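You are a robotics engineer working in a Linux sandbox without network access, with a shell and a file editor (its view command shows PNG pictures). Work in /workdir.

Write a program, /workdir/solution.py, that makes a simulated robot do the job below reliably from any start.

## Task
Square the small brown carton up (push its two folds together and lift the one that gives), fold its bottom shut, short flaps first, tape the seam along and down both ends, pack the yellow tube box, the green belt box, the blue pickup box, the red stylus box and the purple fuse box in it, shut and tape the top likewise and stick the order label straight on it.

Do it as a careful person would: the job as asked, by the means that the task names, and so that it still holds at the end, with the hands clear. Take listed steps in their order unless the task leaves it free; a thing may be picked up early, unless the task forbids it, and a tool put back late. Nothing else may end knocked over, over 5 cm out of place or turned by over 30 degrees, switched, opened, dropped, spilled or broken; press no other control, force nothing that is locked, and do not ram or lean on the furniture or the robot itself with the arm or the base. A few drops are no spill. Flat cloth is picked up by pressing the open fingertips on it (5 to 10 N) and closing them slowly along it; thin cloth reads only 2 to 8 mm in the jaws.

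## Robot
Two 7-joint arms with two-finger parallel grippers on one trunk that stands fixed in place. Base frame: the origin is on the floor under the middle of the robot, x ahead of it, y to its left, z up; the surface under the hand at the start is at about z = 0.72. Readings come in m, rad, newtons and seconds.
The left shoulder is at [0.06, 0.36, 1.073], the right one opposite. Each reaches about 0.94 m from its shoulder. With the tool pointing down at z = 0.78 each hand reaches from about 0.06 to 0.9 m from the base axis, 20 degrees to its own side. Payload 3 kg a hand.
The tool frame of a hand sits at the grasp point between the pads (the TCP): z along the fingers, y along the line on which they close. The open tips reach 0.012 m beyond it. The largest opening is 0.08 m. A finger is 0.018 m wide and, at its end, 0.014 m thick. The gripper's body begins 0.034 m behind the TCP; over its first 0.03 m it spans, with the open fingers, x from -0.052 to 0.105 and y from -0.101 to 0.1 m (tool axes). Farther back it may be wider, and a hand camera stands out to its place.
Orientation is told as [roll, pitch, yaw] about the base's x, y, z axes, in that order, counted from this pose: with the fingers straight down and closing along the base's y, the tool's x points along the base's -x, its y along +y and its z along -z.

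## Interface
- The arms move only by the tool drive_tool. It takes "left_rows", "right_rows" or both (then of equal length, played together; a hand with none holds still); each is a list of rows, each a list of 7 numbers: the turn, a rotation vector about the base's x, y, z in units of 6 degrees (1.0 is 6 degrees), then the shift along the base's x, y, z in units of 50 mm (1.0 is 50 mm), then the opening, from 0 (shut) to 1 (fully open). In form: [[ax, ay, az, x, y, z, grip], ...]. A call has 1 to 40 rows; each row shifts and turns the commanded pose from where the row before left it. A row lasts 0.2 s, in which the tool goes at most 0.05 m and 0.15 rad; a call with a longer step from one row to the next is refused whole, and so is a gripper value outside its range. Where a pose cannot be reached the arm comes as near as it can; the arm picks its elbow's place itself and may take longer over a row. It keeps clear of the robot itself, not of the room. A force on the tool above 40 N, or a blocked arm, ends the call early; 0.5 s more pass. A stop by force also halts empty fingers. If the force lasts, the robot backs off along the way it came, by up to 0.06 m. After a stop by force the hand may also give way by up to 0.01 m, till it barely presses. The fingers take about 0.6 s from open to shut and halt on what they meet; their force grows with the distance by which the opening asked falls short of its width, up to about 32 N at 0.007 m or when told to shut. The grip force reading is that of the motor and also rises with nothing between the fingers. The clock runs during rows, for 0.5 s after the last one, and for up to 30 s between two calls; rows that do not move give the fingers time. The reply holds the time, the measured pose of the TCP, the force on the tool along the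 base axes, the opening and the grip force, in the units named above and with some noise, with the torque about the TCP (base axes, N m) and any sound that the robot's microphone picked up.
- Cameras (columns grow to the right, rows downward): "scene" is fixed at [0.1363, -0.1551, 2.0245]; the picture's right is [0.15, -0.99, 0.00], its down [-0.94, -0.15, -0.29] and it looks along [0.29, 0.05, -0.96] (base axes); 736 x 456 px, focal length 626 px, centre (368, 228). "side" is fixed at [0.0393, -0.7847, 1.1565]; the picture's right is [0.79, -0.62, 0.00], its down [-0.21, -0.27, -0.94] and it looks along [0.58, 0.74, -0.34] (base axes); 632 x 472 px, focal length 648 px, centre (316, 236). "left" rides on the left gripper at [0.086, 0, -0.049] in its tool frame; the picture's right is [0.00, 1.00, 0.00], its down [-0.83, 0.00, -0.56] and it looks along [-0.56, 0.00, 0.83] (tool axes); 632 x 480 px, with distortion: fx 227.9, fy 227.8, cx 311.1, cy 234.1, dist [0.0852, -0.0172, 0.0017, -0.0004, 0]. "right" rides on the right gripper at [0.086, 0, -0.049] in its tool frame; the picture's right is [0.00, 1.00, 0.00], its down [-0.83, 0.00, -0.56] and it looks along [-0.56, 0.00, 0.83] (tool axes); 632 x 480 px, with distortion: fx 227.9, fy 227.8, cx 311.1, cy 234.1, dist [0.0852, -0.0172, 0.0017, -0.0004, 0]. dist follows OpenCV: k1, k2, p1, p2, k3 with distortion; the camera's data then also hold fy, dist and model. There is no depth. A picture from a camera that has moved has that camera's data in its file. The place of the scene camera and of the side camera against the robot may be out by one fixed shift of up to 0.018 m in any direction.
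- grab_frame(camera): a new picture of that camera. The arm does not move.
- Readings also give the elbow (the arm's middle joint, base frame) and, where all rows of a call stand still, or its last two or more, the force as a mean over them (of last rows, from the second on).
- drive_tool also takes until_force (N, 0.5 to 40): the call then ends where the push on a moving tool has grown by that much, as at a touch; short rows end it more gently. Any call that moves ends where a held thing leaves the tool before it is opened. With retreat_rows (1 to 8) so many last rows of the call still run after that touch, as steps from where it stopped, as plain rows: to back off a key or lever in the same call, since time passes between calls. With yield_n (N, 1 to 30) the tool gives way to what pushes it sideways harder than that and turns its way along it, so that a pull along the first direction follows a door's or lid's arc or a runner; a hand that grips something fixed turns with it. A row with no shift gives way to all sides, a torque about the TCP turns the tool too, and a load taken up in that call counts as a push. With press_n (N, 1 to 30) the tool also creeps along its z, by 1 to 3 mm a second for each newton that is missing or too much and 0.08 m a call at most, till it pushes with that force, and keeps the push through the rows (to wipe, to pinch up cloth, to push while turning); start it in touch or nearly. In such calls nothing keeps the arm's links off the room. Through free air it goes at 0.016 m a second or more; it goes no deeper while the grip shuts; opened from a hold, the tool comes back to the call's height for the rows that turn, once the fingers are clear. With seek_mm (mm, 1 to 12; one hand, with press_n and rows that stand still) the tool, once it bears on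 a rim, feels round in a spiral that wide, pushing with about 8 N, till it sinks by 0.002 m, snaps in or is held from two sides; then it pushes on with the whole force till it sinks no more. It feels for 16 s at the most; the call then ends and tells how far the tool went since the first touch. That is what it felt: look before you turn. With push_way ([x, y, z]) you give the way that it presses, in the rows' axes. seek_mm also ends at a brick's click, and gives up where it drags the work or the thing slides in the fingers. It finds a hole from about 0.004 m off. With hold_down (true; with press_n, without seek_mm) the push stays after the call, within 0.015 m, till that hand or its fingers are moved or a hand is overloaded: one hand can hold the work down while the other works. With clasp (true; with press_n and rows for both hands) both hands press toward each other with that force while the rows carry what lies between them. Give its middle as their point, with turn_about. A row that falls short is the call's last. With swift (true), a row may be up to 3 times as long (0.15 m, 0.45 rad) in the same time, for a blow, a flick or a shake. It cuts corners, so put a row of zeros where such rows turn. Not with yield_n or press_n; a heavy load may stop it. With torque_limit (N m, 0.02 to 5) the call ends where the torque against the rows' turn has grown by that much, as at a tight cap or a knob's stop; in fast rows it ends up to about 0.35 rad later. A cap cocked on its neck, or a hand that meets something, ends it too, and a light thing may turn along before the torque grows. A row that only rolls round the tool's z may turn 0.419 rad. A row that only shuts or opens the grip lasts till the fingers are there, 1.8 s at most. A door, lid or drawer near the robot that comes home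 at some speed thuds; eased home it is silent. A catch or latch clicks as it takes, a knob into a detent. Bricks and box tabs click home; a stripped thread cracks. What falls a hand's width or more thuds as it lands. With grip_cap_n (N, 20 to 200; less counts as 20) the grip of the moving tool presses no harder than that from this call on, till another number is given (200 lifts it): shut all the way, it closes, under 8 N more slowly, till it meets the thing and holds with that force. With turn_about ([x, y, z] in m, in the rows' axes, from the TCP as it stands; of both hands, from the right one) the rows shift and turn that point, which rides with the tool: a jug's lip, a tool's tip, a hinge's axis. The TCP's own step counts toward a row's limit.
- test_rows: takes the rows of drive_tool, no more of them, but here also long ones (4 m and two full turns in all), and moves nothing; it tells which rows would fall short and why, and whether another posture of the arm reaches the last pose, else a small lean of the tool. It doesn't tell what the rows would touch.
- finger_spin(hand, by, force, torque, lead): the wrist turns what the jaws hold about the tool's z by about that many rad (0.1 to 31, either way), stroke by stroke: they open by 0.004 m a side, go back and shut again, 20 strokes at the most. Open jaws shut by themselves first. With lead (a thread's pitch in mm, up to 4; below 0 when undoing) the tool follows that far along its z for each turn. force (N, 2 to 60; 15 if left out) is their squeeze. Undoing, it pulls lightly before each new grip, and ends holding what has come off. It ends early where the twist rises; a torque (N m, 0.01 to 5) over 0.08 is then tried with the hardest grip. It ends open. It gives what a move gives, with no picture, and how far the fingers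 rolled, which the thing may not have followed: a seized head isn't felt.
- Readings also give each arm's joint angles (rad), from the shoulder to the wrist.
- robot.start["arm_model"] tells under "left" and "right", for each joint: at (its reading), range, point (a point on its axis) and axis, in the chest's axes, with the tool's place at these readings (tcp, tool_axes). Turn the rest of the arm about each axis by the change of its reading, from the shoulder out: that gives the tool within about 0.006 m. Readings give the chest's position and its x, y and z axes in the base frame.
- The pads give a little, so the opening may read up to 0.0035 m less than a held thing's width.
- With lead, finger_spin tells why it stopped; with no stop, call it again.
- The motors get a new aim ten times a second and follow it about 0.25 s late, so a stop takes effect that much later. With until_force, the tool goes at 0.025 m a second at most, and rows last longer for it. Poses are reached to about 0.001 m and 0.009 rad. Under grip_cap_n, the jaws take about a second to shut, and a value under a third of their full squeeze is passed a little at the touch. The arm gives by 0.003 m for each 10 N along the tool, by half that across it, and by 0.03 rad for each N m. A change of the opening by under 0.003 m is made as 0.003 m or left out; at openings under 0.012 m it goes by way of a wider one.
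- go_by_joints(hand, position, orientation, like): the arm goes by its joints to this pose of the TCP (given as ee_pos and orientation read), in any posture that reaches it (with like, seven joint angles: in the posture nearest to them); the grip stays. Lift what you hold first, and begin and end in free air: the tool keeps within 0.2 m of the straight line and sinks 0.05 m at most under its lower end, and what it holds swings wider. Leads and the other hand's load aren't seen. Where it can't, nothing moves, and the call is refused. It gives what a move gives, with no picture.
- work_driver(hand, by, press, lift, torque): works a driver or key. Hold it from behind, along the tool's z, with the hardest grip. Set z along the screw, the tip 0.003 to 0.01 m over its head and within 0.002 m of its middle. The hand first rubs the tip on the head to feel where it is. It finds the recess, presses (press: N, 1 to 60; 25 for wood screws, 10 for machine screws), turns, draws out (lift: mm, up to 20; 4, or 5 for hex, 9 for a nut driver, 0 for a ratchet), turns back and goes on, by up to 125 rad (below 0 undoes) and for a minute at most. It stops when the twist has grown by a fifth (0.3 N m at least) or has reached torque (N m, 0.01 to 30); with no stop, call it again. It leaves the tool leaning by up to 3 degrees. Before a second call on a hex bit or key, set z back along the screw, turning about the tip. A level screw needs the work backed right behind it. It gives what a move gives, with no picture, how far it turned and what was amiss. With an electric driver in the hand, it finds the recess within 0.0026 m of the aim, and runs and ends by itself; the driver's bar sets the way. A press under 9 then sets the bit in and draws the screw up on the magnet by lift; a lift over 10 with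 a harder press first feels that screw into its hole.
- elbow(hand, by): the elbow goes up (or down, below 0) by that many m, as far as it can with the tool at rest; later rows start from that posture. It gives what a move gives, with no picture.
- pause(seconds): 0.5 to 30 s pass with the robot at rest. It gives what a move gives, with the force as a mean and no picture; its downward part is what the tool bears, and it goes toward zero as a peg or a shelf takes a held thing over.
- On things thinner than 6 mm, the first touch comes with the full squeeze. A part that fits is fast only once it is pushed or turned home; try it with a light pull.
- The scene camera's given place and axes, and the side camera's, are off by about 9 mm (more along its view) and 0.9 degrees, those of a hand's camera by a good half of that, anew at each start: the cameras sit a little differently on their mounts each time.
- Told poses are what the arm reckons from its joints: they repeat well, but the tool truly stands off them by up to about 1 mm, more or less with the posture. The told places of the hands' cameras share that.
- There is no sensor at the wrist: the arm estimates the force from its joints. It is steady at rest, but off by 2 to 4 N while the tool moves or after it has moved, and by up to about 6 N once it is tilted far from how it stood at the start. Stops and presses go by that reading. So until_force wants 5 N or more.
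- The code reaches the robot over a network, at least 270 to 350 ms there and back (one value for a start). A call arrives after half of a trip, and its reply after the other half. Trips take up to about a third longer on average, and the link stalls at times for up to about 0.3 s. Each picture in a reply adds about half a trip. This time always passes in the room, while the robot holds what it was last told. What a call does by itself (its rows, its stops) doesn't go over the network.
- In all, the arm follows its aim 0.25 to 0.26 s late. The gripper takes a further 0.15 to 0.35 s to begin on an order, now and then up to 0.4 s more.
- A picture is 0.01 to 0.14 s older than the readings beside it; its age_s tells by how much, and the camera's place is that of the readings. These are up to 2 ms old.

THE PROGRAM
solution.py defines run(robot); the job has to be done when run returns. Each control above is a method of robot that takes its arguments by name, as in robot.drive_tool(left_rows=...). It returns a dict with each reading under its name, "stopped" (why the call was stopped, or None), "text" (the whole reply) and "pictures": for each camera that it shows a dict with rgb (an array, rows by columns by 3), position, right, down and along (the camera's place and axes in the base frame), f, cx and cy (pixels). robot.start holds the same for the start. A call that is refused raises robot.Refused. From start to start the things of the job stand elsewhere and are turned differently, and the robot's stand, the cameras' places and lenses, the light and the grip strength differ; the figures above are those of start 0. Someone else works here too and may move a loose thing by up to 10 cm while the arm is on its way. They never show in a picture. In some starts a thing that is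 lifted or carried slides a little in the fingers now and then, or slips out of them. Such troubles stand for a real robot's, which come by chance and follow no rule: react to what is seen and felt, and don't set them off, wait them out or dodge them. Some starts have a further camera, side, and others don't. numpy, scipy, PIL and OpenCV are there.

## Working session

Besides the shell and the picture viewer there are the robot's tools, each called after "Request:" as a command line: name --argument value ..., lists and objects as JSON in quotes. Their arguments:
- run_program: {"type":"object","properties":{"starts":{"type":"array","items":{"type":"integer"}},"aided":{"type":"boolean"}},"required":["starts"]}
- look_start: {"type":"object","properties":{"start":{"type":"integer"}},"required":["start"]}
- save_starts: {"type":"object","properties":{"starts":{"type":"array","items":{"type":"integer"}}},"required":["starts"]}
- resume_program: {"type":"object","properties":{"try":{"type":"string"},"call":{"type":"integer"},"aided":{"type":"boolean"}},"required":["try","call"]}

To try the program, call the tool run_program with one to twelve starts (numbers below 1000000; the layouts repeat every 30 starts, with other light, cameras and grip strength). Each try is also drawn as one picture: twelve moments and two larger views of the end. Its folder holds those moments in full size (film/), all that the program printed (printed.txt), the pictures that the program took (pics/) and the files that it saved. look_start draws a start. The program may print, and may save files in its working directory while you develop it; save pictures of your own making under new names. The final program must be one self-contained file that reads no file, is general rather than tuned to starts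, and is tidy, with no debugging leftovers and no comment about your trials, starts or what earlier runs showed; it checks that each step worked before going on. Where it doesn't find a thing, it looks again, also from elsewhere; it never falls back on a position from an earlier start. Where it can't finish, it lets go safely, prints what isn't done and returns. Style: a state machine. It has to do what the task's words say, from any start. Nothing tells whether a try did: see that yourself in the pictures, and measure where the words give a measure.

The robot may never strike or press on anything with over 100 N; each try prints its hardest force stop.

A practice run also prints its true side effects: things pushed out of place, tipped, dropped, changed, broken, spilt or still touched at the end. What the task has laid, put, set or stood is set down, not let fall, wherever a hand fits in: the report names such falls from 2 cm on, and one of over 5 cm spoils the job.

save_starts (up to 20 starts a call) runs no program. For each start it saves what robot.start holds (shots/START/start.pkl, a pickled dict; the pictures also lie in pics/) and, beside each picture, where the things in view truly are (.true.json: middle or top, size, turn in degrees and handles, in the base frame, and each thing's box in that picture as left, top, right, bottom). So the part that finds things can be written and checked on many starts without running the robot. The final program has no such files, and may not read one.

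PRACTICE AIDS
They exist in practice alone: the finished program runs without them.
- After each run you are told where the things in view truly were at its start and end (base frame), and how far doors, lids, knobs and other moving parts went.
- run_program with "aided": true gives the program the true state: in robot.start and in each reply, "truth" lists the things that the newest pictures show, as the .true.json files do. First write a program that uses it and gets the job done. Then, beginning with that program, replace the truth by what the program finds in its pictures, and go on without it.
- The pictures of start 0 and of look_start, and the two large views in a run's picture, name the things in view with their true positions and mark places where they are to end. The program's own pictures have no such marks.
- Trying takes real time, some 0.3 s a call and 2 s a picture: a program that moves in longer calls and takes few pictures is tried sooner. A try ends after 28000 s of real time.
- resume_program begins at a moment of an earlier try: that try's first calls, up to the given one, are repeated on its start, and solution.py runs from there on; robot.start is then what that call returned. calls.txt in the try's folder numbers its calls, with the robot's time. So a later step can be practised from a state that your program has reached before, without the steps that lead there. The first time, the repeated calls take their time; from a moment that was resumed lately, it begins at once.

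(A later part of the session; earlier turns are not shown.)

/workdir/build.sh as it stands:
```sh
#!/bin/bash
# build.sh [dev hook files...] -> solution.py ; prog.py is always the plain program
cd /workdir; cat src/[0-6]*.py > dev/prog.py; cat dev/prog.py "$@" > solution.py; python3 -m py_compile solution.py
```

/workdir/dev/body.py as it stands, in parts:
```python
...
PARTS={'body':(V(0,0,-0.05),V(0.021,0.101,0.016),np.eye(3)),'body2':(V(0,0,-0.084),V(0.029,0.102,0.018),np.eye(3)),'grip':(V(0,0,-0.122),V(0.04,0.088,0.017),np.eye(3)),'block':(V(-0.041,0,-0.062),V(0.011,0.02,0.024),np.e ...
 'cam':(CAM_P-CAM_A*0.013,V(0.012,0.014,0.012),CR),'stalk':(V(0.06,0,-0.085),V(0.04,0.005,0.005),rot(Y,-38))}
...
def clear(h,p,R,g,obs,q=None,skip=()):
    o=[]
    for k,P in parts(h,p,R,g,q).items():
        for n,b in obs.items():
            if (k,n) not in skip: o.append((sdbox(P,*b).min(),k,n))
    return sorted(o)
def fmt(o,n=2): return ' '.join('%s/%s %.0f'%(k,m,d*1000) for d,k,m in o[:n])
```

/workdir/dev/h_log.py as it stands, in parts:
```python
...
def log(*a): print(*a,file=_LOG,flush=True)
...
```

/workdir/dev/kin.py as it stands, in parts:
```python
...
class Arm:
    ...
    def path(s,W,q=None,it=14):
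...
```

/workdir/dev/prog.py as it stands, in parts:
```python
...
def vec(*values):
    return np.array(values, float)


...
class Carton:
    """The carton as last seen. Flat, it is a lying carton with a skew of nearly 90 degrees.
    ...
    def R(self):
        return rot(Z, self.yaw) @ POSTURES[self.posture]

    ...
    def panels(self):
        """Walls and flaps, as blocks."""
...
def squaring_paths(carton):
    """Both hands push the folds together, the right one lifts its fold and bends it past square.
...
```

```bash
cd /workdir; python - <<'EOF'
import re,math
for s in (1,3,17,20):
    L=open(f'/workdir/runs/069_start{s}/log.txt').read().split('\n['); sq=L[1]
    print(s,sq.split('\n')[0],L[-1].split('\n')[-2])
    out=[]
    for l in sq.split('\n'):
        m=re.search(r'(?:l\[(\S+?)\]F\[(\S+?)\]w\S+ )?r\[(\S+?)\]F\[(\S+?)\]w',l)
        if m and m[1]:
            lp=[float(x) for x in m[1].split(',')]; rp=[float(x) for x in m[3].split(',')]; a=re.search(r' (?:lw|rw)(\d+)',l); c=re.search(r'C\[\S+?,(\S+?),',l)
            out.append('%s°: L%s R%s z%.0f c%s'%(a and a[1],m[2][m[2].index(',')+1:],m[4][m[4].index(',')+1:],(rp[2]-0.73)*1000,c and c[1][2:]))
    print('   '+' | '.join(out))
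EOF
```

```text
1 1] square t=13 lying 0.634 0.050 y-0.0 s88 [0 0 0 0] END t=61 grip 0.4
   2°: L-1,1 R1,1 z126 c118 | 2°: L0,1 R1,1 z38 c118 | 2°: L0,2 R1,1 z26 c118 | 2°: L20,2 R-19,3 z26 c119 | 2°: L20,0 R-19,0 z32 c118 | 2°: L15,0 R-15,0 z39 c118 | 2°: L13,0 R-12,1 z48 c117 | 2°: L12,0 R-11,2 z58 c115 | 2°: L10,-1 R-9,2 z67 c114 | 2°: L12,-3 R-12,1 z78 c111 | 30°: L9,-1 R-7,4 z89 c1 | 42°: L11,-2 R-9,6 z109 c084 | 54°: L10,-1 R-8,6 z127 c066 | 65°: L8,-1 R-4,8 z141 c047 | 75°: L8,-1 R-1,7 z151 c025 | 74°: L3,1 R-4,10 z147 c026 | 78°: L-2,-1 R-3,11 z149 c026 | 90°: L-2,0 R-2,14 z152 c026 | 101°: L-1,-1 R0,11 z150 c026 | 111°: L-1,0 R2,9 z144 c026
3 1] square t=11 lying 0.435 -0.000 y0.1 s88 [0 0 0 0] END t=58 grip 0.8
   2°: L-2,0 R-1,0 z127 c068 | 2°: L0,0 R-2,0 z39 c068 | 2°: L0,1 R-1,0 z27 c068 | 2°: L27,4 R-25,3 z26 c066 | 5°: L26,4 R-26,0 z32 c066 | 8°: L21,3 R-19,0 z40 c065 | 11°: L17,2 R-15,1 z49 c064 | 15°: L16,1 R-14,1 z58 c061 | 19°: L10,0 R-12,2 z68 c058 | 25°: L7,-3 R-11,2 z79 c054 | 31°: L11,0 R-13,5 z90 c047 | 43°: L16,-1 R-14,10 z110 c03 | 54°: L14,-2 R-12,11 z128 c013 | 65°: L14,-2 R-7,10 z141 c.006 | 75°: L10,-2 R-4,8 z151 c.028 | 75°: L4,-1 R-4,12 z148 c.028 | 79°: L-1,0 R-5,13 z150 c.028 | 92°: L-1,-1 R-2,16 z153 c.028 | 102°: L0,-2 R-1,12 z150 c.028 | 112°: L-1,-2 R1,10 z143 c.028
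17 1] square t=11 lying 0.533 -0.009 y0.0 s88 [0 0 0 0] END t=39 grip 0.7
   2°: L-2,0 R-1,-3 z127 c059 | 2°: L-2,0 R0,-2 z38 c059 | 2°: L0,1 R0,-2 z26 c059 | 2°: L23,5 R-22,-2 z26 c059 | 2°: L24,4 R-22,-3 z32 c059 | 2°: L21,4 R-18,-2 z39 c059 | 2°: L20,3 R-16,-1 z49 c058 | 2°: L17,2 R-13,-1 z58 c057 | 2°: L13,-1 R-14,-1 z67 c054 | 2°: L16,-2 R-16,-2 z78 c051 | 2°: L22,-5 R-21,0 z89 c047 | 32°: L1,0 R-3,-2 z98 c034
20 1] square t=13 lying 0.485 0.050 y-0.2 s88 [0 0 0 0] END t=60 grip 1.0
   2°: L-1,0 R-2,0 z127 c118 | 2°: L0,0 R1,1 z39 c118 | 2°: L-2,1 R0,0 z27 c118 | 2°: L25,5 R-23,2 z26 c116 | 5°: L24,4 R-24,-1 z33 c116 | 8°: L20,4 R-18,-1 z40 c115 | 12°: L15,3 R-14,1 z49 c114 | 16°: L13,3 R-11,0 z59 c112 | 20°: L9,0 R-9,0 z69 c108 | 25°: L7,0 R-8,2 z79 c104 | 31°: L8,-1 R-8,2 z90 c097 | 43°: L13,0 R-11,6 z111 c081 | 54°: L11,0 R-9,8 z128 c063 | 65°: L10,-1 R-5,8 z141 c044 | 75°: L8,0 R-4,6 z151 c021 | 75°: L2,0 R-3,9 z148 c022 | 79°: L0,0 R-4,12 z150 c022 | 92°: L0,-1 R-2,14 z153 c022 | 102°: L-2,0 R0,11 z150 c022 | 112°: L-2,-1 R1,8 z144 c022
```

```bash
cd /workdir && export OMP_NUM_THREADS=1 && ./build.sh >/dev/null; cat > /tmp/sq.py <<'EOF'
import sys; sys.path.insert(0,'/workdir/dev')
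import body, numpy as np, prog as P
print({k:(np.round(v[0],3).tolist(),v[1].tolist()) for k,v in body.PARTS.items()})
c=P.Carton('lying',0.634,0.05,0,88); L,R=P.squaring_paths(c)
y0=0.118
for k,(ang,cy) in {10:(30,.098),11:(42,.083),12:(54,.065),13:(65,.046),14:(75,.023),15:(75,.023),16:(78,.023)}.items():
    cc=P.Carton('lying',0.634,cy-P.WIDTH/2*np.cos(np.radians(ang)),0,90-ang)
    obs={'p%d'%i:(b.p,b.size/2,b.R) for i,b in enumerate(cc.panels())}; obs['board']=(P.vec(0.66,0,0.72),P.vec(.165,.39,.01),np.eye(3))
    print(ang,'L',body.fmt(body.clear('left',L[k].p,L[k].R,0,obs),4),'   R',body.fmt(body.clear('right',R[k].p,R[k].R,1,obs),3))
EOF
python /tmp/sq.py; ls runs/069_start17/film; python - <<'EOF'
import cv2,numpy as np,glob
print([f[-14:] for f in glob.glob('/workdir/runs/069_start*/pics/000*png')])
EOF
```

```text
{'body': ([0.0, 0.0, -0.05], [0.021, 0.101, 0.016]), 'body2': ([0.0, 0.0, -0.084], [0.029, 0.102, 0.018]), 'grip': ([0.0, 0.0, -0.122], [0.04, 0.088, 0.017]), 'block': ([-0.041, 0.0, -0.062], [0.011, 0.02, 0.024]), 'cam': ([0.093, 0.0, -0.06], [0.012, 0.014, 0.012]), 'stalk': ([0.06, 0.0, -0.085], [0.04, 0.005, 0.005])}
30 L fing/p0 -1 fing/board 3 fing/p9 4 fing/p1 25    R fing/p3 0 fing/p6 2 fing/p4 15
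42 L fing/p0 0 fing/board 3 fing/p9 7 cam/p0 22    R fing/p3 -0 fing/p6 5 fing/p4 15
54 L fing/p0 0 fing/board 3 fing/p9 5 cam/p0 18    R fing/p3 3 fing/p6 6 fing/p4 15
65 L fing/p0 2 fing/board 3 fing/p9 4 cam/p0 11    R fing/p3 6 fing/p6 6 fing/p4 16
75 L cam/p0 -1 fing/p0 2 cam/p6 3 fing/board 3    R fing/p3 4 fing/p6 7 fing/p4 16
75 L cam/p0 -1 fing/p0 -1 fing/board 3 cam/p6 8    R fing/p6 -1 fing/p3 0 fing/p4 15
78 L cam/p0 3 cam/p6 8 fing/p0 10 fing/board 13    R fing/p6 -0 fing/p3 3 fing/p4 15
00_0s.png
01_6s.png
02_6s.png
03_16s.png
04_16s.png
05_22s.png
06_22s.png
07_28s.png
08_28s.png
09_36s.png
10_36s.png
11_39s.png
['/000_scene.png', 's/000_left.png', '/000_right.png', 's/000_side.png', '/000_scene.png', 's/000_left.png', '/000_right.png', 's/000_side.png', '/000_scene.png', 's/000_left.png', '/000_right.png', 's/000_side.png', '/000_scene.png', 's/000_left.png', '/000_right.png', 's/000_side.png']
```

```bash
cd /workdir; wc -l src/*; cat src/00_head.py src/10_arms.py
```

```text
  139 src/00_head.py
  195 src/10_arms.py
  122 src/20_things.py
  131 src/25_fit.py
  426 src/30_eyes.py
  119 src/40_grasps.py
  197 src/50_paths.py
  641 src/60_job.py
 1970 total
"""Erect, pack, tape and label a small carton with two arms.

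The job is a state machine. After each action both hand cameras look at the carton, a model of it
is fitted to the pictures, and what is seen decides the next state. Lengths are in metres, angles
in degrees, and places in the robot's base frame unless told otherwise.
"""
import functools
import itertools
import math
from collections import Counter
from dataclasses import dataclass, replace
from operator import itemgetter

import cv2
import numpy as np
from scipy.spatial.transform import Rotation

HANDS = ("left", "right")
X, Y, Z = np.eye(3)
TABLE_TOP, BOARD_TOP = 0.72, 0.73
FIRST = itemgetter(0)


# ------------------------------------------------------------------------------------ geometry

def vec(*values):
    return np.array(values, float)


def unit(v):
    return v / np.linalg.norm(v)


def sincos(angle):
    return math.sin(math.radians(angle)), math.cos(math.radians(angle))


def azimuth(angle):
    """The level unit vector at this angle from the base's x axis."""
    s, c = sincos(angle)
    return vec(c, s, 0)


def bearing(v):
    """The angle of a vector about the vertical."""
    return math.degrees(math.atan2(v[1], v[0]))


def wrap(angle, period=360):
    return (angle + period / 2) % period - period / 2


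def turn(rotvec):
    """The matrix of a rotation vector in radians."""
    return cv2.Rodrigues(np.asarray(rotvec, float))[0]


def rot(axis, angle):
    return turn(unit(axis) * math.radians(angle))


def rotvec(R):
    return Rotation.from_matrix(R).as_rotvec()


def frame(z, x):
    """Right-handed axes with this z, and with x as near as can be to the one given."""
    z = unit(z)
    x = unit(x - z * (x @ z))
    return np.column_stack([x, np.cross(z, x), z])


def ramp(value, low, high):
    return np.clip((value - low) / (high - low), 0, 1)


CORNERS = np.array(list(itertools.product((-1, 1), repeat=3)), float)


@functools.lru_cache(maxsize=None)
def cuboid_edges(size):
    """Spots along the edges of a cuboid, each with its tangent and the normals of its two faces."""
    spots = []
    for k, s, t in itertools.product(range(3), (-1, 1), (-1, 1)):
        along, first, second = np.roll(np.eye(3), -k, axis=0) * vec(1, s, t)[:, None]
        count = min(40, int(size[k] / 0.005))
        spots += [((first + second + along * share) * size / 2, along, first, second)
                  for share in np.linspace(-1, 1, count + 2)[1:-1]]
    return np.array(spots)


@dataclass
class Block:
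    """A cuboid, or just a frame: middle, axes (as columns) and edge lengths."""
    p: np.ndarray
    R: np.ndarray
    size: np.ndarray = None

    def point(self, x, y, z):
        return self.p + self.R @ vec(x, y, z)

    def part(self, middle, size):
        return Block(self.point(*middle), self.R, vec(*size))

    def corners(self):
        return self.p + (CORNERS * self.size / 2) @ self.R.T

    def edges(self):
        spots = cuboid_edges(tuple(self.size)) @ self.R.T
        spots[:, 0] += self.p
        return spots

    def distance(self, points):
        """Distance of each point from the surface, negative inside."""
        d = np.abs((points - self.p) @ self.R) - self.size / 2
        return np.linalg.norm(np.maximum(d, 0), axis=-1) + np.minimum(d.max(axis=-1), 0)

    def entry(self, eye, points):
        """Where rays from an eye enter the block: 1 at their points, infinite if they miss it."""
        start, way = (eye - self.p) @ self.R, (points - eye) @ self.R + 1e-12
        near, far = (-self.size / 2 - start) / way, (self.size / 2 - start) / way
        enter, leave = np.minimum(near, far).max(axis=-1), np.maximum(near, far).min(axis=-1)
        return np.where((0 < enter) & (enter < leave), enter, np.inf)


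class Disc(Block):
    """A flat round face in its frame's x-y plane, as wide as its block."""

    def edges(self):
        spokes = [azimuth(angle) for angle in range(0, 360, 6)]
        spots = np.array([(out * self.size[0] / 2, np.cross(Z, out), Z + out / 99, out / 99 - Z)
                          for out in spokes]) @ self.R.T
        spots[:, 0] += self.p
        return spots

    def entry(self, eye, points):
        return np.full(len(points), np.inf)


# ---------------------------------------------------------------------------------------- arms

OPEN, SHUT = 0.08, 0.0
FAST, SLOW, GENTLE = 0.24, 0.1, 0.02    # tool speeds in m/s
FINGER_TIP = 0.012                      # beyond the grasp point
FINGER_EDGE = 0.009                     # half a finger's width
ROW_TIME, ROW_TURN, ROWS_PER_CALL = 0.2, 0.145, 40
PLAIN_POSTURE = [0.0, 0.0, 0.0, 2.2, 0.0, 0.9, 0.0]
ELBOW_AHEAD = [1.2, 0.6, 0.2, 2.1, -1.6, 1.3, 0.8]      # for the left hand pointing forward


class Trouble(Exception):
    """A step did not go as it should."""


class OutOfReach(Trouble):
    """An arm could not follow its path."""


@dataclass
class Pose:
    """An aim for one hand, the speed to it, and the time to stay there."""
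    p: np.ndarray
    R: np.ndarray
    opening: float = None
    speed: float = FAST
    wait: float = 0.0

    def __add__(self, shift):
        return replace(self, p=self.p + shift)

    def __sub__(self, shift):
        return replace(self, p=self.p - shift)

    def but(self, **changes):
        return replace(self, **changes)

    def back(self, distance):
        """The pose drawn back along the fingers."""
        return self - self.R[:, 2] * distance

    def at_height(self, z):
        return self + Z * (z - self.p[2])


def tip(point, R, opening=None, x=0.0, y=0.0, **how):
    """The pose that puts the spot (x, y) of the fingertips' plane on a point."""
    return Pose(point - R @ vec(x, y, FINGER_TIP), R, opening, **how)


def downward(camera_side, lean=0):
    """Axes of a hand that points down and leans toward the side on which its camera is."""
    s, c = sincos(lean)
    return frame(-Z * c - camera_side * s, camera_side)


def heading(hand, R):
    """The turn of a hand about the vertical, counted the way its wrist can go."""
    middle = -60 if hand == "left" else 60
    return middle + wrap(bearing(-R[:, 0]) - middle)


class Arms:
    """Drives the hands through lists of poses and keeps the latest readings."""

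    def __init__(self, robot):
        self.robot = robot
        self.reading = dict(robot.start)
        self.aim = {}
        self.heard = ""         # the sounds during the last move
        for hand in HANDS:
            squeezing = self.reading[hand + "_grasp_force"] > 5
            self.aim[hand] = self.pose(hand).but(opening=SHUT if squeezing else self.width(hand))

    def pose(self, hand):
        R = Rotation.from_euler("xyz", self.reading[hand + "_orientation"]).as_matrix()
        return Pose(vec(*self.reading[hand + "_ee_pos"]), R @ downward(-X))

    def width(self, hand):
        return self.reading[hand + "_gripper_width"]

    def force(self, hand):
        return vec(*self.reading[hand + "_wrist_force"])

    def settle(self, *hands):
        """Count the next rows from the measured pose; only for hands that touch nothing."""
        for hand in hands:
            self.aim[hand] = self.pose(hand).but(opening=self.aim[hand].opening)

    def move(self, left=None, right=None, **options):
        """Play the paths side by side; None in a path keeps that hand where it is.

        Returns True if a touch asked for by until_force ended the move.
        """
        paths = {hand: path for hand, path in zip(HANDS, (left, right)) if path}
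        rows, goal = self._rows(paths)
        self.heard = ""
        for first in range(0, len(rows[next(iter(paths))]), ROWS_PER_CALL):
            last = first + ROWS_PER_CALL
            part = {hand + "_rows": rows[hand][first:last] for hand in paths}
            reply = self._call(self.robot.drive_tool, **part, **options)
            missed = "out of reach" in reply["text"] and any(
                np.linalg.norm(self.aim[hand].p + np.sum(rows[hand][:last], axis=0)[3:6] * 0.05
                               - self.pose(hand).p) > 0.008 for hand in paths)
            if reply["stopped"] or missed:
                for hand in paths:
                    squeezing = self.reading[hand + "_grasp_force"] > 5
                    self.aim[hand].opening = SHUT if squeezing else self.width(hand)
                self.settle(*paths)
                if "until_force" in options and "as was asked" in str(reply["stopped"]):
                    return True
                raise Trouble(reply["stopped"]) if reply["stopped"] else OutOfReach(
                    "a pose was out of reach")
        self.aim.update(goal)
        return False

    def travel(self, left=None, right=None):
        """Take empty hands through free air, and leave their arms in a plain posture."""
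        poses = {hand: pose for hand, pose in zip(HANDS, (left, right)) if pose}
        try:
            self.move(**{hand: [pose] for hand, pose in poses.items()})
        except OutOfReach:
            pass
        for hand, pose in poses.items():
            joints = self.reading[hand + "_joint angles"]
            wound = abs(joints[2]) > 1.6 or abs(joints[4]) > 1.8 or joints[5] < 0.1
            if wound or np.linalg.norm(self.pose(hand).p - pose.p) > 0.01:
                self.unwind(hand, pose)
        self.settle(*poses)

    def reaches(self, hand, path):
        """Whether the hand can follow a path from where it is."""
        rows = self._rows({hand: path})[0][hand][:ROWS_PER_CALL]
        try:
            return "every row is in reach" in self.robot.test_rows(**{hand + "_rows": rows})["text"]
        except self.robot.Refused:
            return False

    def unwind(self, hand, pose, like=PLAIN_POSTURE):
        """Go through free air to a pose, with the joints as near as can be to given angles."""
        angles = Rotation.from_matrix(pose.R @ downward(-X).T).as_euler("xyz")
        self._call(self.robot.go_by_joints, hand=hand, position=pose.p.tolist(),
                   orientation=angles.tolist(), like=like)
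        self.settle(hand)

    def _call(self, control, **arguments):
        try:
            reply = control(**arguments)
        except self.robot.Refused as refusal:
            raise Trouble(f"a move was refused: {refusal}") from refusal
        self.reading.update(reply)
        self.heard += "".join(line for line in reply["text"].splitlines() if line.startswith("heard"))
        return reply

    def _rows(self, paths):
        """The rows for some paths, and the aims at which they end."""
        now = {hand: self.aim[hand] for hand in paths}
        rows = {hand: [] for hand in paths}
        for goals in itertools.zip_longest(*paths.values()):
            legs = {hand: Leg(hand, now[hand], goal or now[hand].but(wait=0))
                    for hand, goal in zip(paths, goals)}
            count = max(leg.count for leg in legs.values())
            still = round(max(leg.goal.wait for leg in legs.values()) / ROW_TIME)
            for hand, leg in legs.items():
                rows[hand] += leg.rows(count, still)
                now[hand] = leg.goal.but(speed=FAST, wait=0)
        return rows, now


class Leg:
    """The straight way of one hand from a pose to the next."""

    def __init__(self, hand, start, goal):
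        self.start = start
        self.goal = goal if goal.opening is not None else goal.but(opening=start.opening)
        self.shift = goal.p - start.p
        self.swing = np.zeros(3)
        if max(start.R[2, 2], goal.R[2, 2]) < -0.7:
            swing = heading(hand, goal.R) - heading(hand, start.R)
            if abs(swing) > 120:        # the shortest turn may be one that the wrist cannot make
                self.swing = Z * math.radians(swing)
        self.rest = rotvec(turn(-self.swing) @ goal.R @ start.R.T)
        angle = np.linalg.norm(self.swing + self.rest)
        self.count = max(1, math.ceil(np.linalg.norm(self.shift) / (goal.speed * ROW_TIME) - 1e-6),
                         math.ceil(angle / ROW_TURN))

    def rows(self, count, still):
        grip = float(np.clip(self.goal.opening / OPEN, 0, 1))
        turned = [turn(self.swing * f) @ turn(self.rest * f) for f in np.linspace(0, 1, count + 1)]
        shift = (self.shift / count / 0.05).tolist()
        rows = [(np.degrees(rotvec(b @ a.T)) / 6).round(9).tolist() + shift + [grip]
                for a, b in zip(turned, turned[1:])]
        return rows + [[0.0] * 6 + [grip]] * still
```

```bash
cd /workdir; sed -n 1,420p src/60_job.py
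```

```text
# ----------------------------------------------------------------------------------------- job

SQUARE_UP, FOLD_BOTTOM, TAPE_BOTTOM, PACK, FOLD_TOP, TAPE_TOP, STOW_GUN, STICK_LABEL = STEPS = (
    "square the carton up", "fold its bottom shut", "tape its bottom", "pack the boxes",
    "fold its top shut", "tape its top", "put the tape gun back", "stick the label on")
TRIES = {"assess": 60, "pack": 14, "clear": 6, "fold_short": 7, "fold_long": 7, "tape": 7,
         "inspect_tape": 9, "stow_gun": 5}
OTHER_TRIES = 4


class Job:
    """The state machine: each state is a method that returns the name of the next one."""

    def __init__(self, robot):
        self.arms = Arms(robot)
        self.eyes = Eyes(self.arms)
        self.board = self.carton = None
        self.boxes = {}         # where the boxes outside the carton were last seen
        self.packed = []
        self.done = set()
        self.strips = Counter()     # of tape, by the carton's posture
        self.inspected = set()      # the postures in which taping is over
        self.gun_home = None        # the grasp on the gun where it first lay
        self.gun_slide = None       # how far it has slid in the right hand, while that holds it
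        self.visits = Counter()

    def run(self, state):
        while state != "finished":
            self.visits[state] += 1
            if self.visits[state] > TRIES.get(state, OTHER_TRIES):
                print(f"Giving up: '{state}' did not succeed.")
                break
            try:
                state = getattr(self, state)()
            except Trouble as trouble:
                print(f"In '{state}': {trouble}")
                self.withdraw()
                state = "assess" if self.carton else "survey"
        missing = [step for step in STEPS if step not in self.done]
        if missing:
            self.withdraw()
            print("Not done: " + "; ".join(missing) + ".")
        else:
            print("The carton is packed, taped and labelled.")

    # Looking

    def survey(self):
        """Find the board, calibrate the hand cameras on it, and find the carton and the boxes."""
        arms, eyes = self.arms, self.eyes
        elsewhere = vec(0.04, 0, 0.03) * (self.visits["survey"] - 1)
        arms.travel(*(Pose(vec(0.44, y, 1.06) + elsewhere, downward(-X), OPEN) for y in (0.14, -0.32)))
        views = eyes.look(*HANDS)
        board = eyes.find_board(views)
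        if board is None:
            raise Trouble("the board is not in sight")
        middle = Carton("lying", *board.point(-0.02, 0.04, 0)[:2], 0, 88)
        arms.travel(lookout(middle, 1), lookout(middle, -1))
        views += eyes.look(*HANDS)
        arms.travel(Pose(board.point(-0.06, 0.25, 0.24), downward(-X), OPEN),
                    Pose(board.point(-0.09, -0.19, 0.25), downward(-X), OPEN))
        views += eyes.look(*HANDS)
        views, self.board, self.carton = eyes.calibrate(views, board)
        for name in ITEMS:
            self.boxes[name] = eyes.find_box(views, name, self.board)
        return self.next_step()

    def assess(self):
        """Look at the carton from both sides and choose what to do with it."""
        for distance, up in ((0.15, 0.0), (0.22, 0.06), (0.14, 0.14)):
            self.arms.travel(*(lookout(self.carton, side, distance) + Z * up for side in (1, -1)))
            carton = self.eyes.find_carton(self.eyes.look(*HANDS), self.carton, self.board)
            if carton:
                self.carton = carton
                return self.next_step()
        raise Trouble("the carton is not in sight")

    def see_carton(self, *cameras, flaps_known=False):
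        """Measure the carton again from where the hands are."""
        views = self.eyes.look(*cameras)
        carton = self.eyes.find_carton(views, self.carton, self.board, flaps_known)
        if carton is None or carton.posture != self.carton.posture:
            raise Trouble("the carton does not stand as it should")
        self.carton = carton
        return views

    def next_step(self):
        carton = self.carton
        short, long = carton.flaps[:2], carton.flaps[2:]
        if carton.posture == "lying":
            if any(box is None or self.in_the_way(box) for box in self.boxes.values()):
                return "clear"
            if abs(carton.skew) > 14:
                return "square"
            self.done.add(SQUARE_UP)
            return "stand"
        if carton.posture == "on end":
            return "set_upright"
        upright = carton.posture == "upright"
        if min(long) > FOLDED:
            self.done.add(FOLD_TOP if upright else FOLD_BOTTOM)
            if carton.posture not in self.inspected:
                return "inspect_tape"
            if STOW_GUN not in self.done and self.visits["stow_gun"] < (5 if upright else 2):
                return "stow_gun"
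            return "label" if upright else "tip_over"
        if upright and len(self.packed) < len(ITEMS):
            return "spread" if max(long) > -60 else "pack"
        return "fold_short" if min(short) < 50 else "fold_long"

    def withdraw(self):
        """Let go safely and take both hands up."""
        arms = self.arms
        for attempt in (self.return_gun, lambda: self.raise_hand("left"),
                        lambda: self.raise_hand("right")):
            try:
                attempt()
            except Trouble as trouble:
                print(f"While withdrawing: {trouble}")
        arms.settle(*HANDS)

    def raise_hand(self, hand):
        pose = self.arms.aim[hand]
        free = pose.but(opening=min(OPEN, self.arms.width(hand) + 0.01), wait=0.2)
        clear = free.back(0.05).but(speed=SLOW, wait=0)
        above = clear.at_height(max(1.05, clear.p[2])).but(speed=FAST)
        self.arms.move(**{hand: [free, clear, above, above.but(R=downward(-X))]}, grip_cap_n=200)

    # Erecting

    def workplace(self, posture):
        """The carton at the place on the board where both arms get at it best."""
        x, y = self.board.p[:2]
        low = posture == "upright"      # a low carton has to be farther from the leaflet
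        ahead = np.interp(x, [0.46, 0.51, 0.61], [-0.054, -0.055, -0.055] if low
                          else [-0.02, -0.042, -0.055])
        left = np.clip(np.interp(x, [0.51, 0.66], [0.04, -0.04]) - y, 0.02, 0.08)
        x, y, _ = self.board.point(ahead, left, 0)
        yaw = np.interp(x + 0.15 * y, [0.44, 0.555, 0.605], [121, 97, 88])
        return Carton(posture, x, y, yaw)

    def square(self):
        left, right = squaring_paths(self.carton)
        self.arms.move(left[:3], right[:3])
        self.arms.move(left[3:], right[3:])
        shift = self.carton.left * WIDTH * (0.245 - sincos(self.carton.skew)[0] / 2)
        self.carton = replace(self.carton, x=self.carton.x + shift[0], y=self.carton.y + shift[1],
                              skew=5.0)
        return "assess"

    def pinch(self, path):
        """Follow a path with the left hand and shut it on a flap."""
        self.arms.move(path + [path[-1].but(opening=SHUT, wait=0.4)])
        if not 0.0015 < self.arms.width("left") < 0.006:
            raise Trouble("the flap is not between the fingers")

    def stand(self):
        """Take the lying carton by its upper bottom flap and stand it on its head."""
        carton, goal = self.carton, self.workplace("inverted")
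        goal.yaw += 4       # folding the short flaps turns it back
        start, R = carton.middle, carton.R
        s, c = sincos(carton.skew)
        grasp = Pose(start + R @ vec(WIDTH / 2 * c + CARD / 2, -WIDTH / 2 * s, HEIGHT / 2 + 0.048),
                     frame(-R[:, 2], R[:, 1]), 0.048)
        over = Pose(grasp.p + vec(-0.07, 0, 0.1), rot(R[:, 1], 45) @ grasp.R, 0.048)
        self.arms.move([Pose(over.p + vec(0.05, 0.1, 0.06), downward(-X), 0.048)],
                       [lookout(goal, -1, 0.3)])
        self.arms.unwind("left", over + Z * 0.03, ELBOW_AHEAD)
        self.pinch([grasp.back(0.05), grasp.but(speed=0.08)])

        def held(pitch, share, z, **how):
            Q = rot(Z, (goal.yaw - carton.yaw) * share) @ rot(R[:, 1], pitch)
            place = start + (goal.middle - start) * min(1, pitch / 90)
            return carried(grasp, start, vec(place[0], place[1], z), Q, **how)

        low = goal.middle[2]
        down = held(90, 1, low, speed=GENTLE)
        self.arms.move([held(0, 0, start[2] + 0.04, speed=SLOW), held(20, 0.05, 0.88),
                        held(45, 0.15, 0.89), held(70, 0.3, 0.88), held(90, 0.45, 0.868),
                        held(90, 1, 0.865), held(90, 1, low + 0.012, speed=SLOW), down,
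                        down.but(opening=0.032, wait=0.2), (down + Z * 0.07).but(speed=0.15)])
        self.carton = replace(goal, skew=carton.skew)
        return "assess"

    def tip_over(self):
        """Tilt the taped carton away, pinch the flap that rises, and lay the carton on its end."""
        arms, carton, tilt = self.arms, self.carton, 27
        left, near = carton.left, carton.near
        foot = vec(carton.x, carton.y, BOARD_TOP)
        edge, Q = foot - near * 0.099, rot(left, tilt)

        def pressing(angle, press, **how):
            point = edge + rot(left, angle) @ (near * 0.028 - left * 0.01 + Z * (0.157 - press))
            return tip(point, downward(-near), 0.048, x=-FINGER_EDGE, **how)

        grasp = Pose(edge + Q @ near * 0.196 + left * LONG_HINGE - near * 0.028 - Z * 0.011,
                     frame(-near, Z), 0.032)
        over = Pose(grasp.p + near * 0.06 + Z * 0.15, rot(left, 45) @ grasp.R, 0.032)
        arms.move([Pose(over.p + Z * 0.07 + left * 0.05, downward(azimuth(carton.yaw - 45))), over,
                   grasp.back(0.08) + Z * 0.03, grasp.back(0.08)],
                  [None, pressing(0, -0.12) - left * 0.1, pressing(0, -0.06)])
        arms.move(right=[pressing(0, -0.012, speed=0.08, wait=0.2)])
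        arms.settle("right")
        arms.move(right=[pressing(0, 0.004, speed=GENTLE, wait=0.2)])
        arms.move(right=[pressing(angle, 0.004, speed=0.06) for angle in (3, 6, 10, 15, 20, 24, tilt)])
        self.pinch([grasp.back(0.04).but(speed=0.15), grasp.but(speed=0.06)])
        goal = self.workplace("on end")
        start = edge + Q @ (foot + Z * 0.0785 - edge)
        end = goal.middle

        def held(angle, place, **how):
            share = (angle - tilt) / (90 - tilt)
            R = rot(Z, wrap(goal.yaw - carton.yaw) * share) @ rot(left, angle - tilt)
            return carried(grasp, start, place, R, **how)

        down = held(90, end, speed=GENTLE)
        arms.move([None, None, held(tilt, start + Z * 0.02), held(60, end + Z * 0.055),
                   held(90, end + Z * 0.03), held(90, end + Z * 0.012), down,
                   down.but(opening=0.032, wait=0.2), down.back(0.06).but(speed=0.15)],
                  [pressing(tilt, 0) + Z * 0.05 - left * 0.02, lookout(carton, -1, 0.3)])
        x, y, _ = end - goal.near * 0.0335
        self.carton = replace(goal, x=x, y=y, skew=-carton.skew)
        return "set_upright"

    def set_upright(self):
        """Pinch a top flap of the carton that lies on its end and stand it on its bottom."""
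        carton, goal = self.carton, self.workplace("upright")
        left, near = carton.left, carton.near
        start, end = carton.middle + near * 0.0335, goal.middle + Z * 0.0335
        grasp = Pose(start + near * 0.063 + left * LONG_HINGE + Z * 0.019,
                     rot(left, 10) @ frame(-near, Z), 0.048)

        def held(angle, place, **how):
            R = rot(Z, wrap(goal.yaw - carton.yaw) * angle / 90) @ rot(left, angle)
            return carried(grasp, start, place, R, **how)

        self.pinch([carried(grasp.back(0.065), start, start + Z * 0.06, rot(left, 20),
                            opening=0.048), grasp.back(0.055), grasp.but(speed=0.08)])
        down = held(90, end, speed=GENTLE)
        self.arms.move([held(0, start + Z * 0.04), held(45, (start + end) / 2 + Z * 0.063),
                        held(90, end + Z * 0.055), held(90, end + Z * 0.012), down,
                        down.but(opening=0.024, wait=0.2), down.back(0.1).but(speed=0.15)])
        self.carton = replace(goal, skew=carton.skew)
        return "assess"

    # Flaps

    def fold_short(self):
        carton = self.carton
        peak, hold = (106, 3.0) if carton.posture == "upright" else (120, 1.0)
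        side = 1 if carton.y > -0.1 or carton.x < 0.54 else -1
        worker, other = HANDS[::side]
        self.arms.move(**{other: [lookout(carton, -side, 0.28)]})
        for end, angle in ((-1, carton.flaps[1]), (1, carton.flaps[0])):
            if angle < 50:
                self.arms.move(**{worker: short_flap_path(carton, side, end, peak, hold)})
        self.carton = replace(carton, flaps=(62, 62) + carton.flaps[2:])
        return "assess"

    def fold_long(self):
        """Fold the long flaps over the short ones, one hand always holding down what is shut."""
        arms, carton = self.arms, self.carton
        left, upright = carton.left, carton.posture == "upright"
        if upright:
            rising = sweeping_path(carton, -1, 58, lambda angle: np.interp(
                angle, [-70, -20, 30], [0.05, 0, -0.048]))
            shutting = [long_flap_push(carton, -1, angle, -0.048, 0.052) for angle in (72, 86)]
            shutting.append(long_flap_push(carton, -1, 90, -0.048, 0.052, -0.004, GENTLE))
            pinning = sweeping_path(carton, 1, 60, lambda angle: -0.03)
            pinning += [long_flap_push(carton, 1, 30, -0.03, gap=0.02, speed=FAST),
                        Pose(carton.point(0.17, 0.05, 0.13), downward(azimuth(carton.yaw + 45), 5)),
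                        seam_pin(carton, -25, 0.06) + left * 0.02, seam_pin(carton, -25, 0.04),
                        seam_pin(carton, -25, 0.004, speed=SLOW)]
            pinning += [seam_pin(carton, angle, speed=SLOW) for angle in (0, 20, 40, 60, 75, 87)]
            pinning.append(seam_pin(carton, 90, -0.007, speed=GENTLE))
        else:
            rising = dragging_path(carton, -1, 60)
            shutting = [long_flap_drag(carton, -1, angle) for angle in (75, 88)]
            pinning = dragging_path(carton, 1, 90) + [long_flap_drag(carton, 1, 90, 0.0065, GENTLE)]
        hold = tip(carton.point(0.029, 0, 0.001 - SHORT_DROP), downward(left, 12), OPEN,
                   x=FINGER_EDGE, speed=0.08)
        arms.move([(hold + Z * 0.1).but(speed=FAST), (hold + Z * 0.04).but(speed=0.15), hold], rising)
        arms.move([(hold + Z * 0.04 + left * 0.005).but(speed=FAST),
                   (hold + Z * 0.1 + left * 0.05).but(speed=FAST)], [None, None] + shutting)
        arms.move(pinning)
        lifted = (shutting[-1] + Z * 0.03 - left * 0.01).but(speed=SLOW)
        arms.move(right=[lifted, (lifted + Z * 0.09 - left * 0.12).but(speed=FAST),
                         lookout(carton, -1, 0.2)])
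        arms.settle("right")
        self.carton = replace(carton, flaps=(90, 90, 90, 90))
        self.see_carton("right")
        if min(self.carton.flaps[2:]) < FOLDED:
            raise Trouble("the long flaps are not shut")
        self.done.add(FOLD_TOP if upright else FOLD_BOTTOM)
        return "tape"

    def spread(self):
        carton = self.carton
        self.arms.move(spreading_path(carton, 1), spreading_path(carton, -1))
        self.carton = replace(carton, flaps=carton.flaps[:2] + (-85, -85))
        return "assess"

    # Tape

    def search_gun(self):
        """Look for the gun, from one place after another; returns the grasp on it."""
        for x, y, z in ((-0.03, -0.3, 0.22), (-0.1, -0.22, 0.27), (0.02, -0.22, 0.27),
                        (-0.1, -0.4, 0.27)):
            self.arms.travel(right=Pose(self.board.point(x, y, z), downward(-X), OPEN))
            gun = self.eyes.find_gun(self.eyes.look("right"), self.board)
            if gun:
                grasp = Pose(gun.p, gun.R @ downward(-X))
                self.gun_home = self.gun_home or grasp
                return grasp
        raise Trouble("the tape gun is not in sight")

    def take_gun(self, grasp):
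        """Grip the handle with a finger against the roll, which braces the gun in the hand."""
        arms, grasp = self.arms, grasp.but(opening=0.044)
        behind, grasp = grasp - grasp.R[:, 0] * 0.008, grasp + grasp.R[:, 0] * 0.001
        self.done.discard(STOW_GUN)
        arms.move(right=[behind + Z * 0.1, behind + Z * 0.02, behind.but(speed=0.04),
                         grasp.but(speed=GENTLE), grasp.but(opening=SHUT, wait=0.4)])
        if abs(arms.width("right") - 0.022) > 0.004:
            raise Trouble("the gun's handle is not between the fingers")
        self.gun_slide = np.zeros(3)
        lifting = gun_lifting(grasp)
        arms.move(right=lifting + [lifting[-1].at_height(1.0) + X * 0.02, self.gun_beside()])

    def gun_beside(self):
        pose = gun_pose(self.carton, 0, 0, 0.05, 90, FAST) - self.carton.left * 0.22
        return pose.at_height(max(1.0, pose.p[2]))

    def return_gun(self):
        """Lay the gun back in its place, if the right hand has it."""
        arms, slide, self.gun_slide = self.arms, self.gun_slide, None
        if slide is None or arms.width("right") < 0.01:
            return
        home = self.gun_home - self.gun_home.R[:, 0] * slide[0]
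        now, beside = arms.aim["right"].but(opening=None), self.gun_beside()
        steep, *lowering = [pose + Z * 0.001 for pose in gun_lifting(home)[::-1]]
        down = (home + Z * 0.001).but(speed=GENTLE, wait=0.2)
        path = [steep.at_height(1.0).but(speed=FAST) + X * 0.02, steep + Z * 0.012,
                steep.but(speed=GENTLE)]
        if (now.p - beside.p) @ self.carton.left > 0.05:
            path = [now.at_height(beside.p[2] + 0.03).but(speed=SLOW), beside] + path
        arms.move(right=path + lowering + [down, down.but(opening=0.044), home + Z * 0.2])
        arms.unwind("right", Pose(home.p + vec(-0.04, 0.04, 0.28), downward(-X)))

    def stow_gun(self):
        """Make sure that the gun lies in its place."""
        grasp, home = self.search_gun(), self.gun_home
        if np.linalg.norm(grasp.p - home.p) < 0.02 and np.linalg.norm(rotvec(grasp.R @ home.R.T)) < 0.2:
            self.done.add(STOW_GUN)
        else:
            self.take_gun(grasp)
            self.return_gun()
        return self.next_step()

    def tape(self):
        """Run the gun up the far end, along the seam and down the near end, and cut the tape.

        On the ends the roller's push pries the jaws apart. It only stays hard enough to lay tape
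        if the hand presses ever deeper during the stroke.
        """
        arms, carton = self.arms, self.carton

        def at(*place, **how):
            return gun_pose(carton, self.gun_slide, *place, **how)

        if arms.aim["left"].p[2] > carton.rim + 0.04:
            arms.move([seam_pin(carton, 90, 0.1), seam_pin(carton, 90, 0.015),
                       seam_pin(carton, 90, -0.007, speed=GENTLE)])
        for leeway in (0.003, 0.003, 0.01, 0.01):
            self.take_gun(self.search_gun())
            arms.move(right=[at(-0.135, 0.04, 97, speed=FAST, wait=0.2)])
            slide = self.eyes.find_gun_slide()
            if slide is not None and slide[0] < leeway and abs(slide[2]) < 2 * leeway:
                self.gun_slide = slide
                arms.move(right=[at(-0.127, -0.03, 97, speed=0.12), at(-0.12, -0.064, 97, speed=SLOW),
                                 at(0.008 - END_WALL, -0.064, 97, speed=0.03),
                                 at(0.026 - END_WALL, -0.006, 97, speed=0.06), at(-0.105, 0.018, 97)])
                if "rip" in arms.heard:
                    break
            self.return_gun()
        else:
            raise Trouble("the tape does not catch")
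        arms.move(right=[at(-0.088, 0.018, 88), at(-0.085, 0.009, 87, speed=GENTLE),
                         at(-0.05, 0.009, 86)])
        pin = arms.aim["left"].but(opening=OPEN)
        arms.move([pin + Z * 0.05, pin + Z * 0.07 + carton.left * 0.14,
                   side_pin(carton, 0.05) + carton.left * 0.04, None,
                   side_pin(carton, 0.01, speed=SLOW), side_pin(carton, -0.006, speed=GENTLE)],
                  [None, None, None, at(0.04, 0.0085, 85, speed=SLOW)])
        arms.move(right=[at(0.097, 0.008, 82), at(0.112, 0.009, 72), at(0.124, 0.006, 52, speed=SLOW),
                         at(0.122, -0.003, 30, speed=SLOW, wait=0.2)])
        arms.move(right=[at(END_WALL - 0.006, -0.004, 30, speed=0.03),
                         at(END_WALL - 0.024, -0.052, 30, speed=0.07, wait=0.2),
                         at(0.112, -0.048, 40), at(0.122, -0.05, 55)])
        self.strips[carton.posture] += 1
        arms.move(right=[at(0.16, -0.035, 55, speed=0.15), at(0.16, 0.1, 80, speed=0.15)])
        arms.move([side_pin(carton, 0.06) + carton.left * 0.03], [None, self.gun_beside()])
        arms.travel(lookout(carton, 1, 0.2))
        self.return_gun()
        return "inspect_tape"

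    def inspect_tape(self):
        """Look at the seam and at both ends."""
        carton = self.carton
        poses = []
        for side in (1, -1):
            way = unit(carton.left * 0.6 - carton.near) * side
            poses.append(Pose(carton.point(0, 0, 0.14) + way * 0.15, downward(way), OPEN))
        self.arms.travel(*poses)
        views = self.see_carton(*HANDS)
        self.arms.travel(lookout(carton, 1), lookout(carton, -1))
        if min(self.carton.flaps[2:]) > FOLDED:
            if self.eyes.taped(views, self.carton):
                self.done.add(TAPE_TOP if carton.posture == "upright" else TAPE_BOTTOM)
            elif self.strips[carton.posture] < 3:
```

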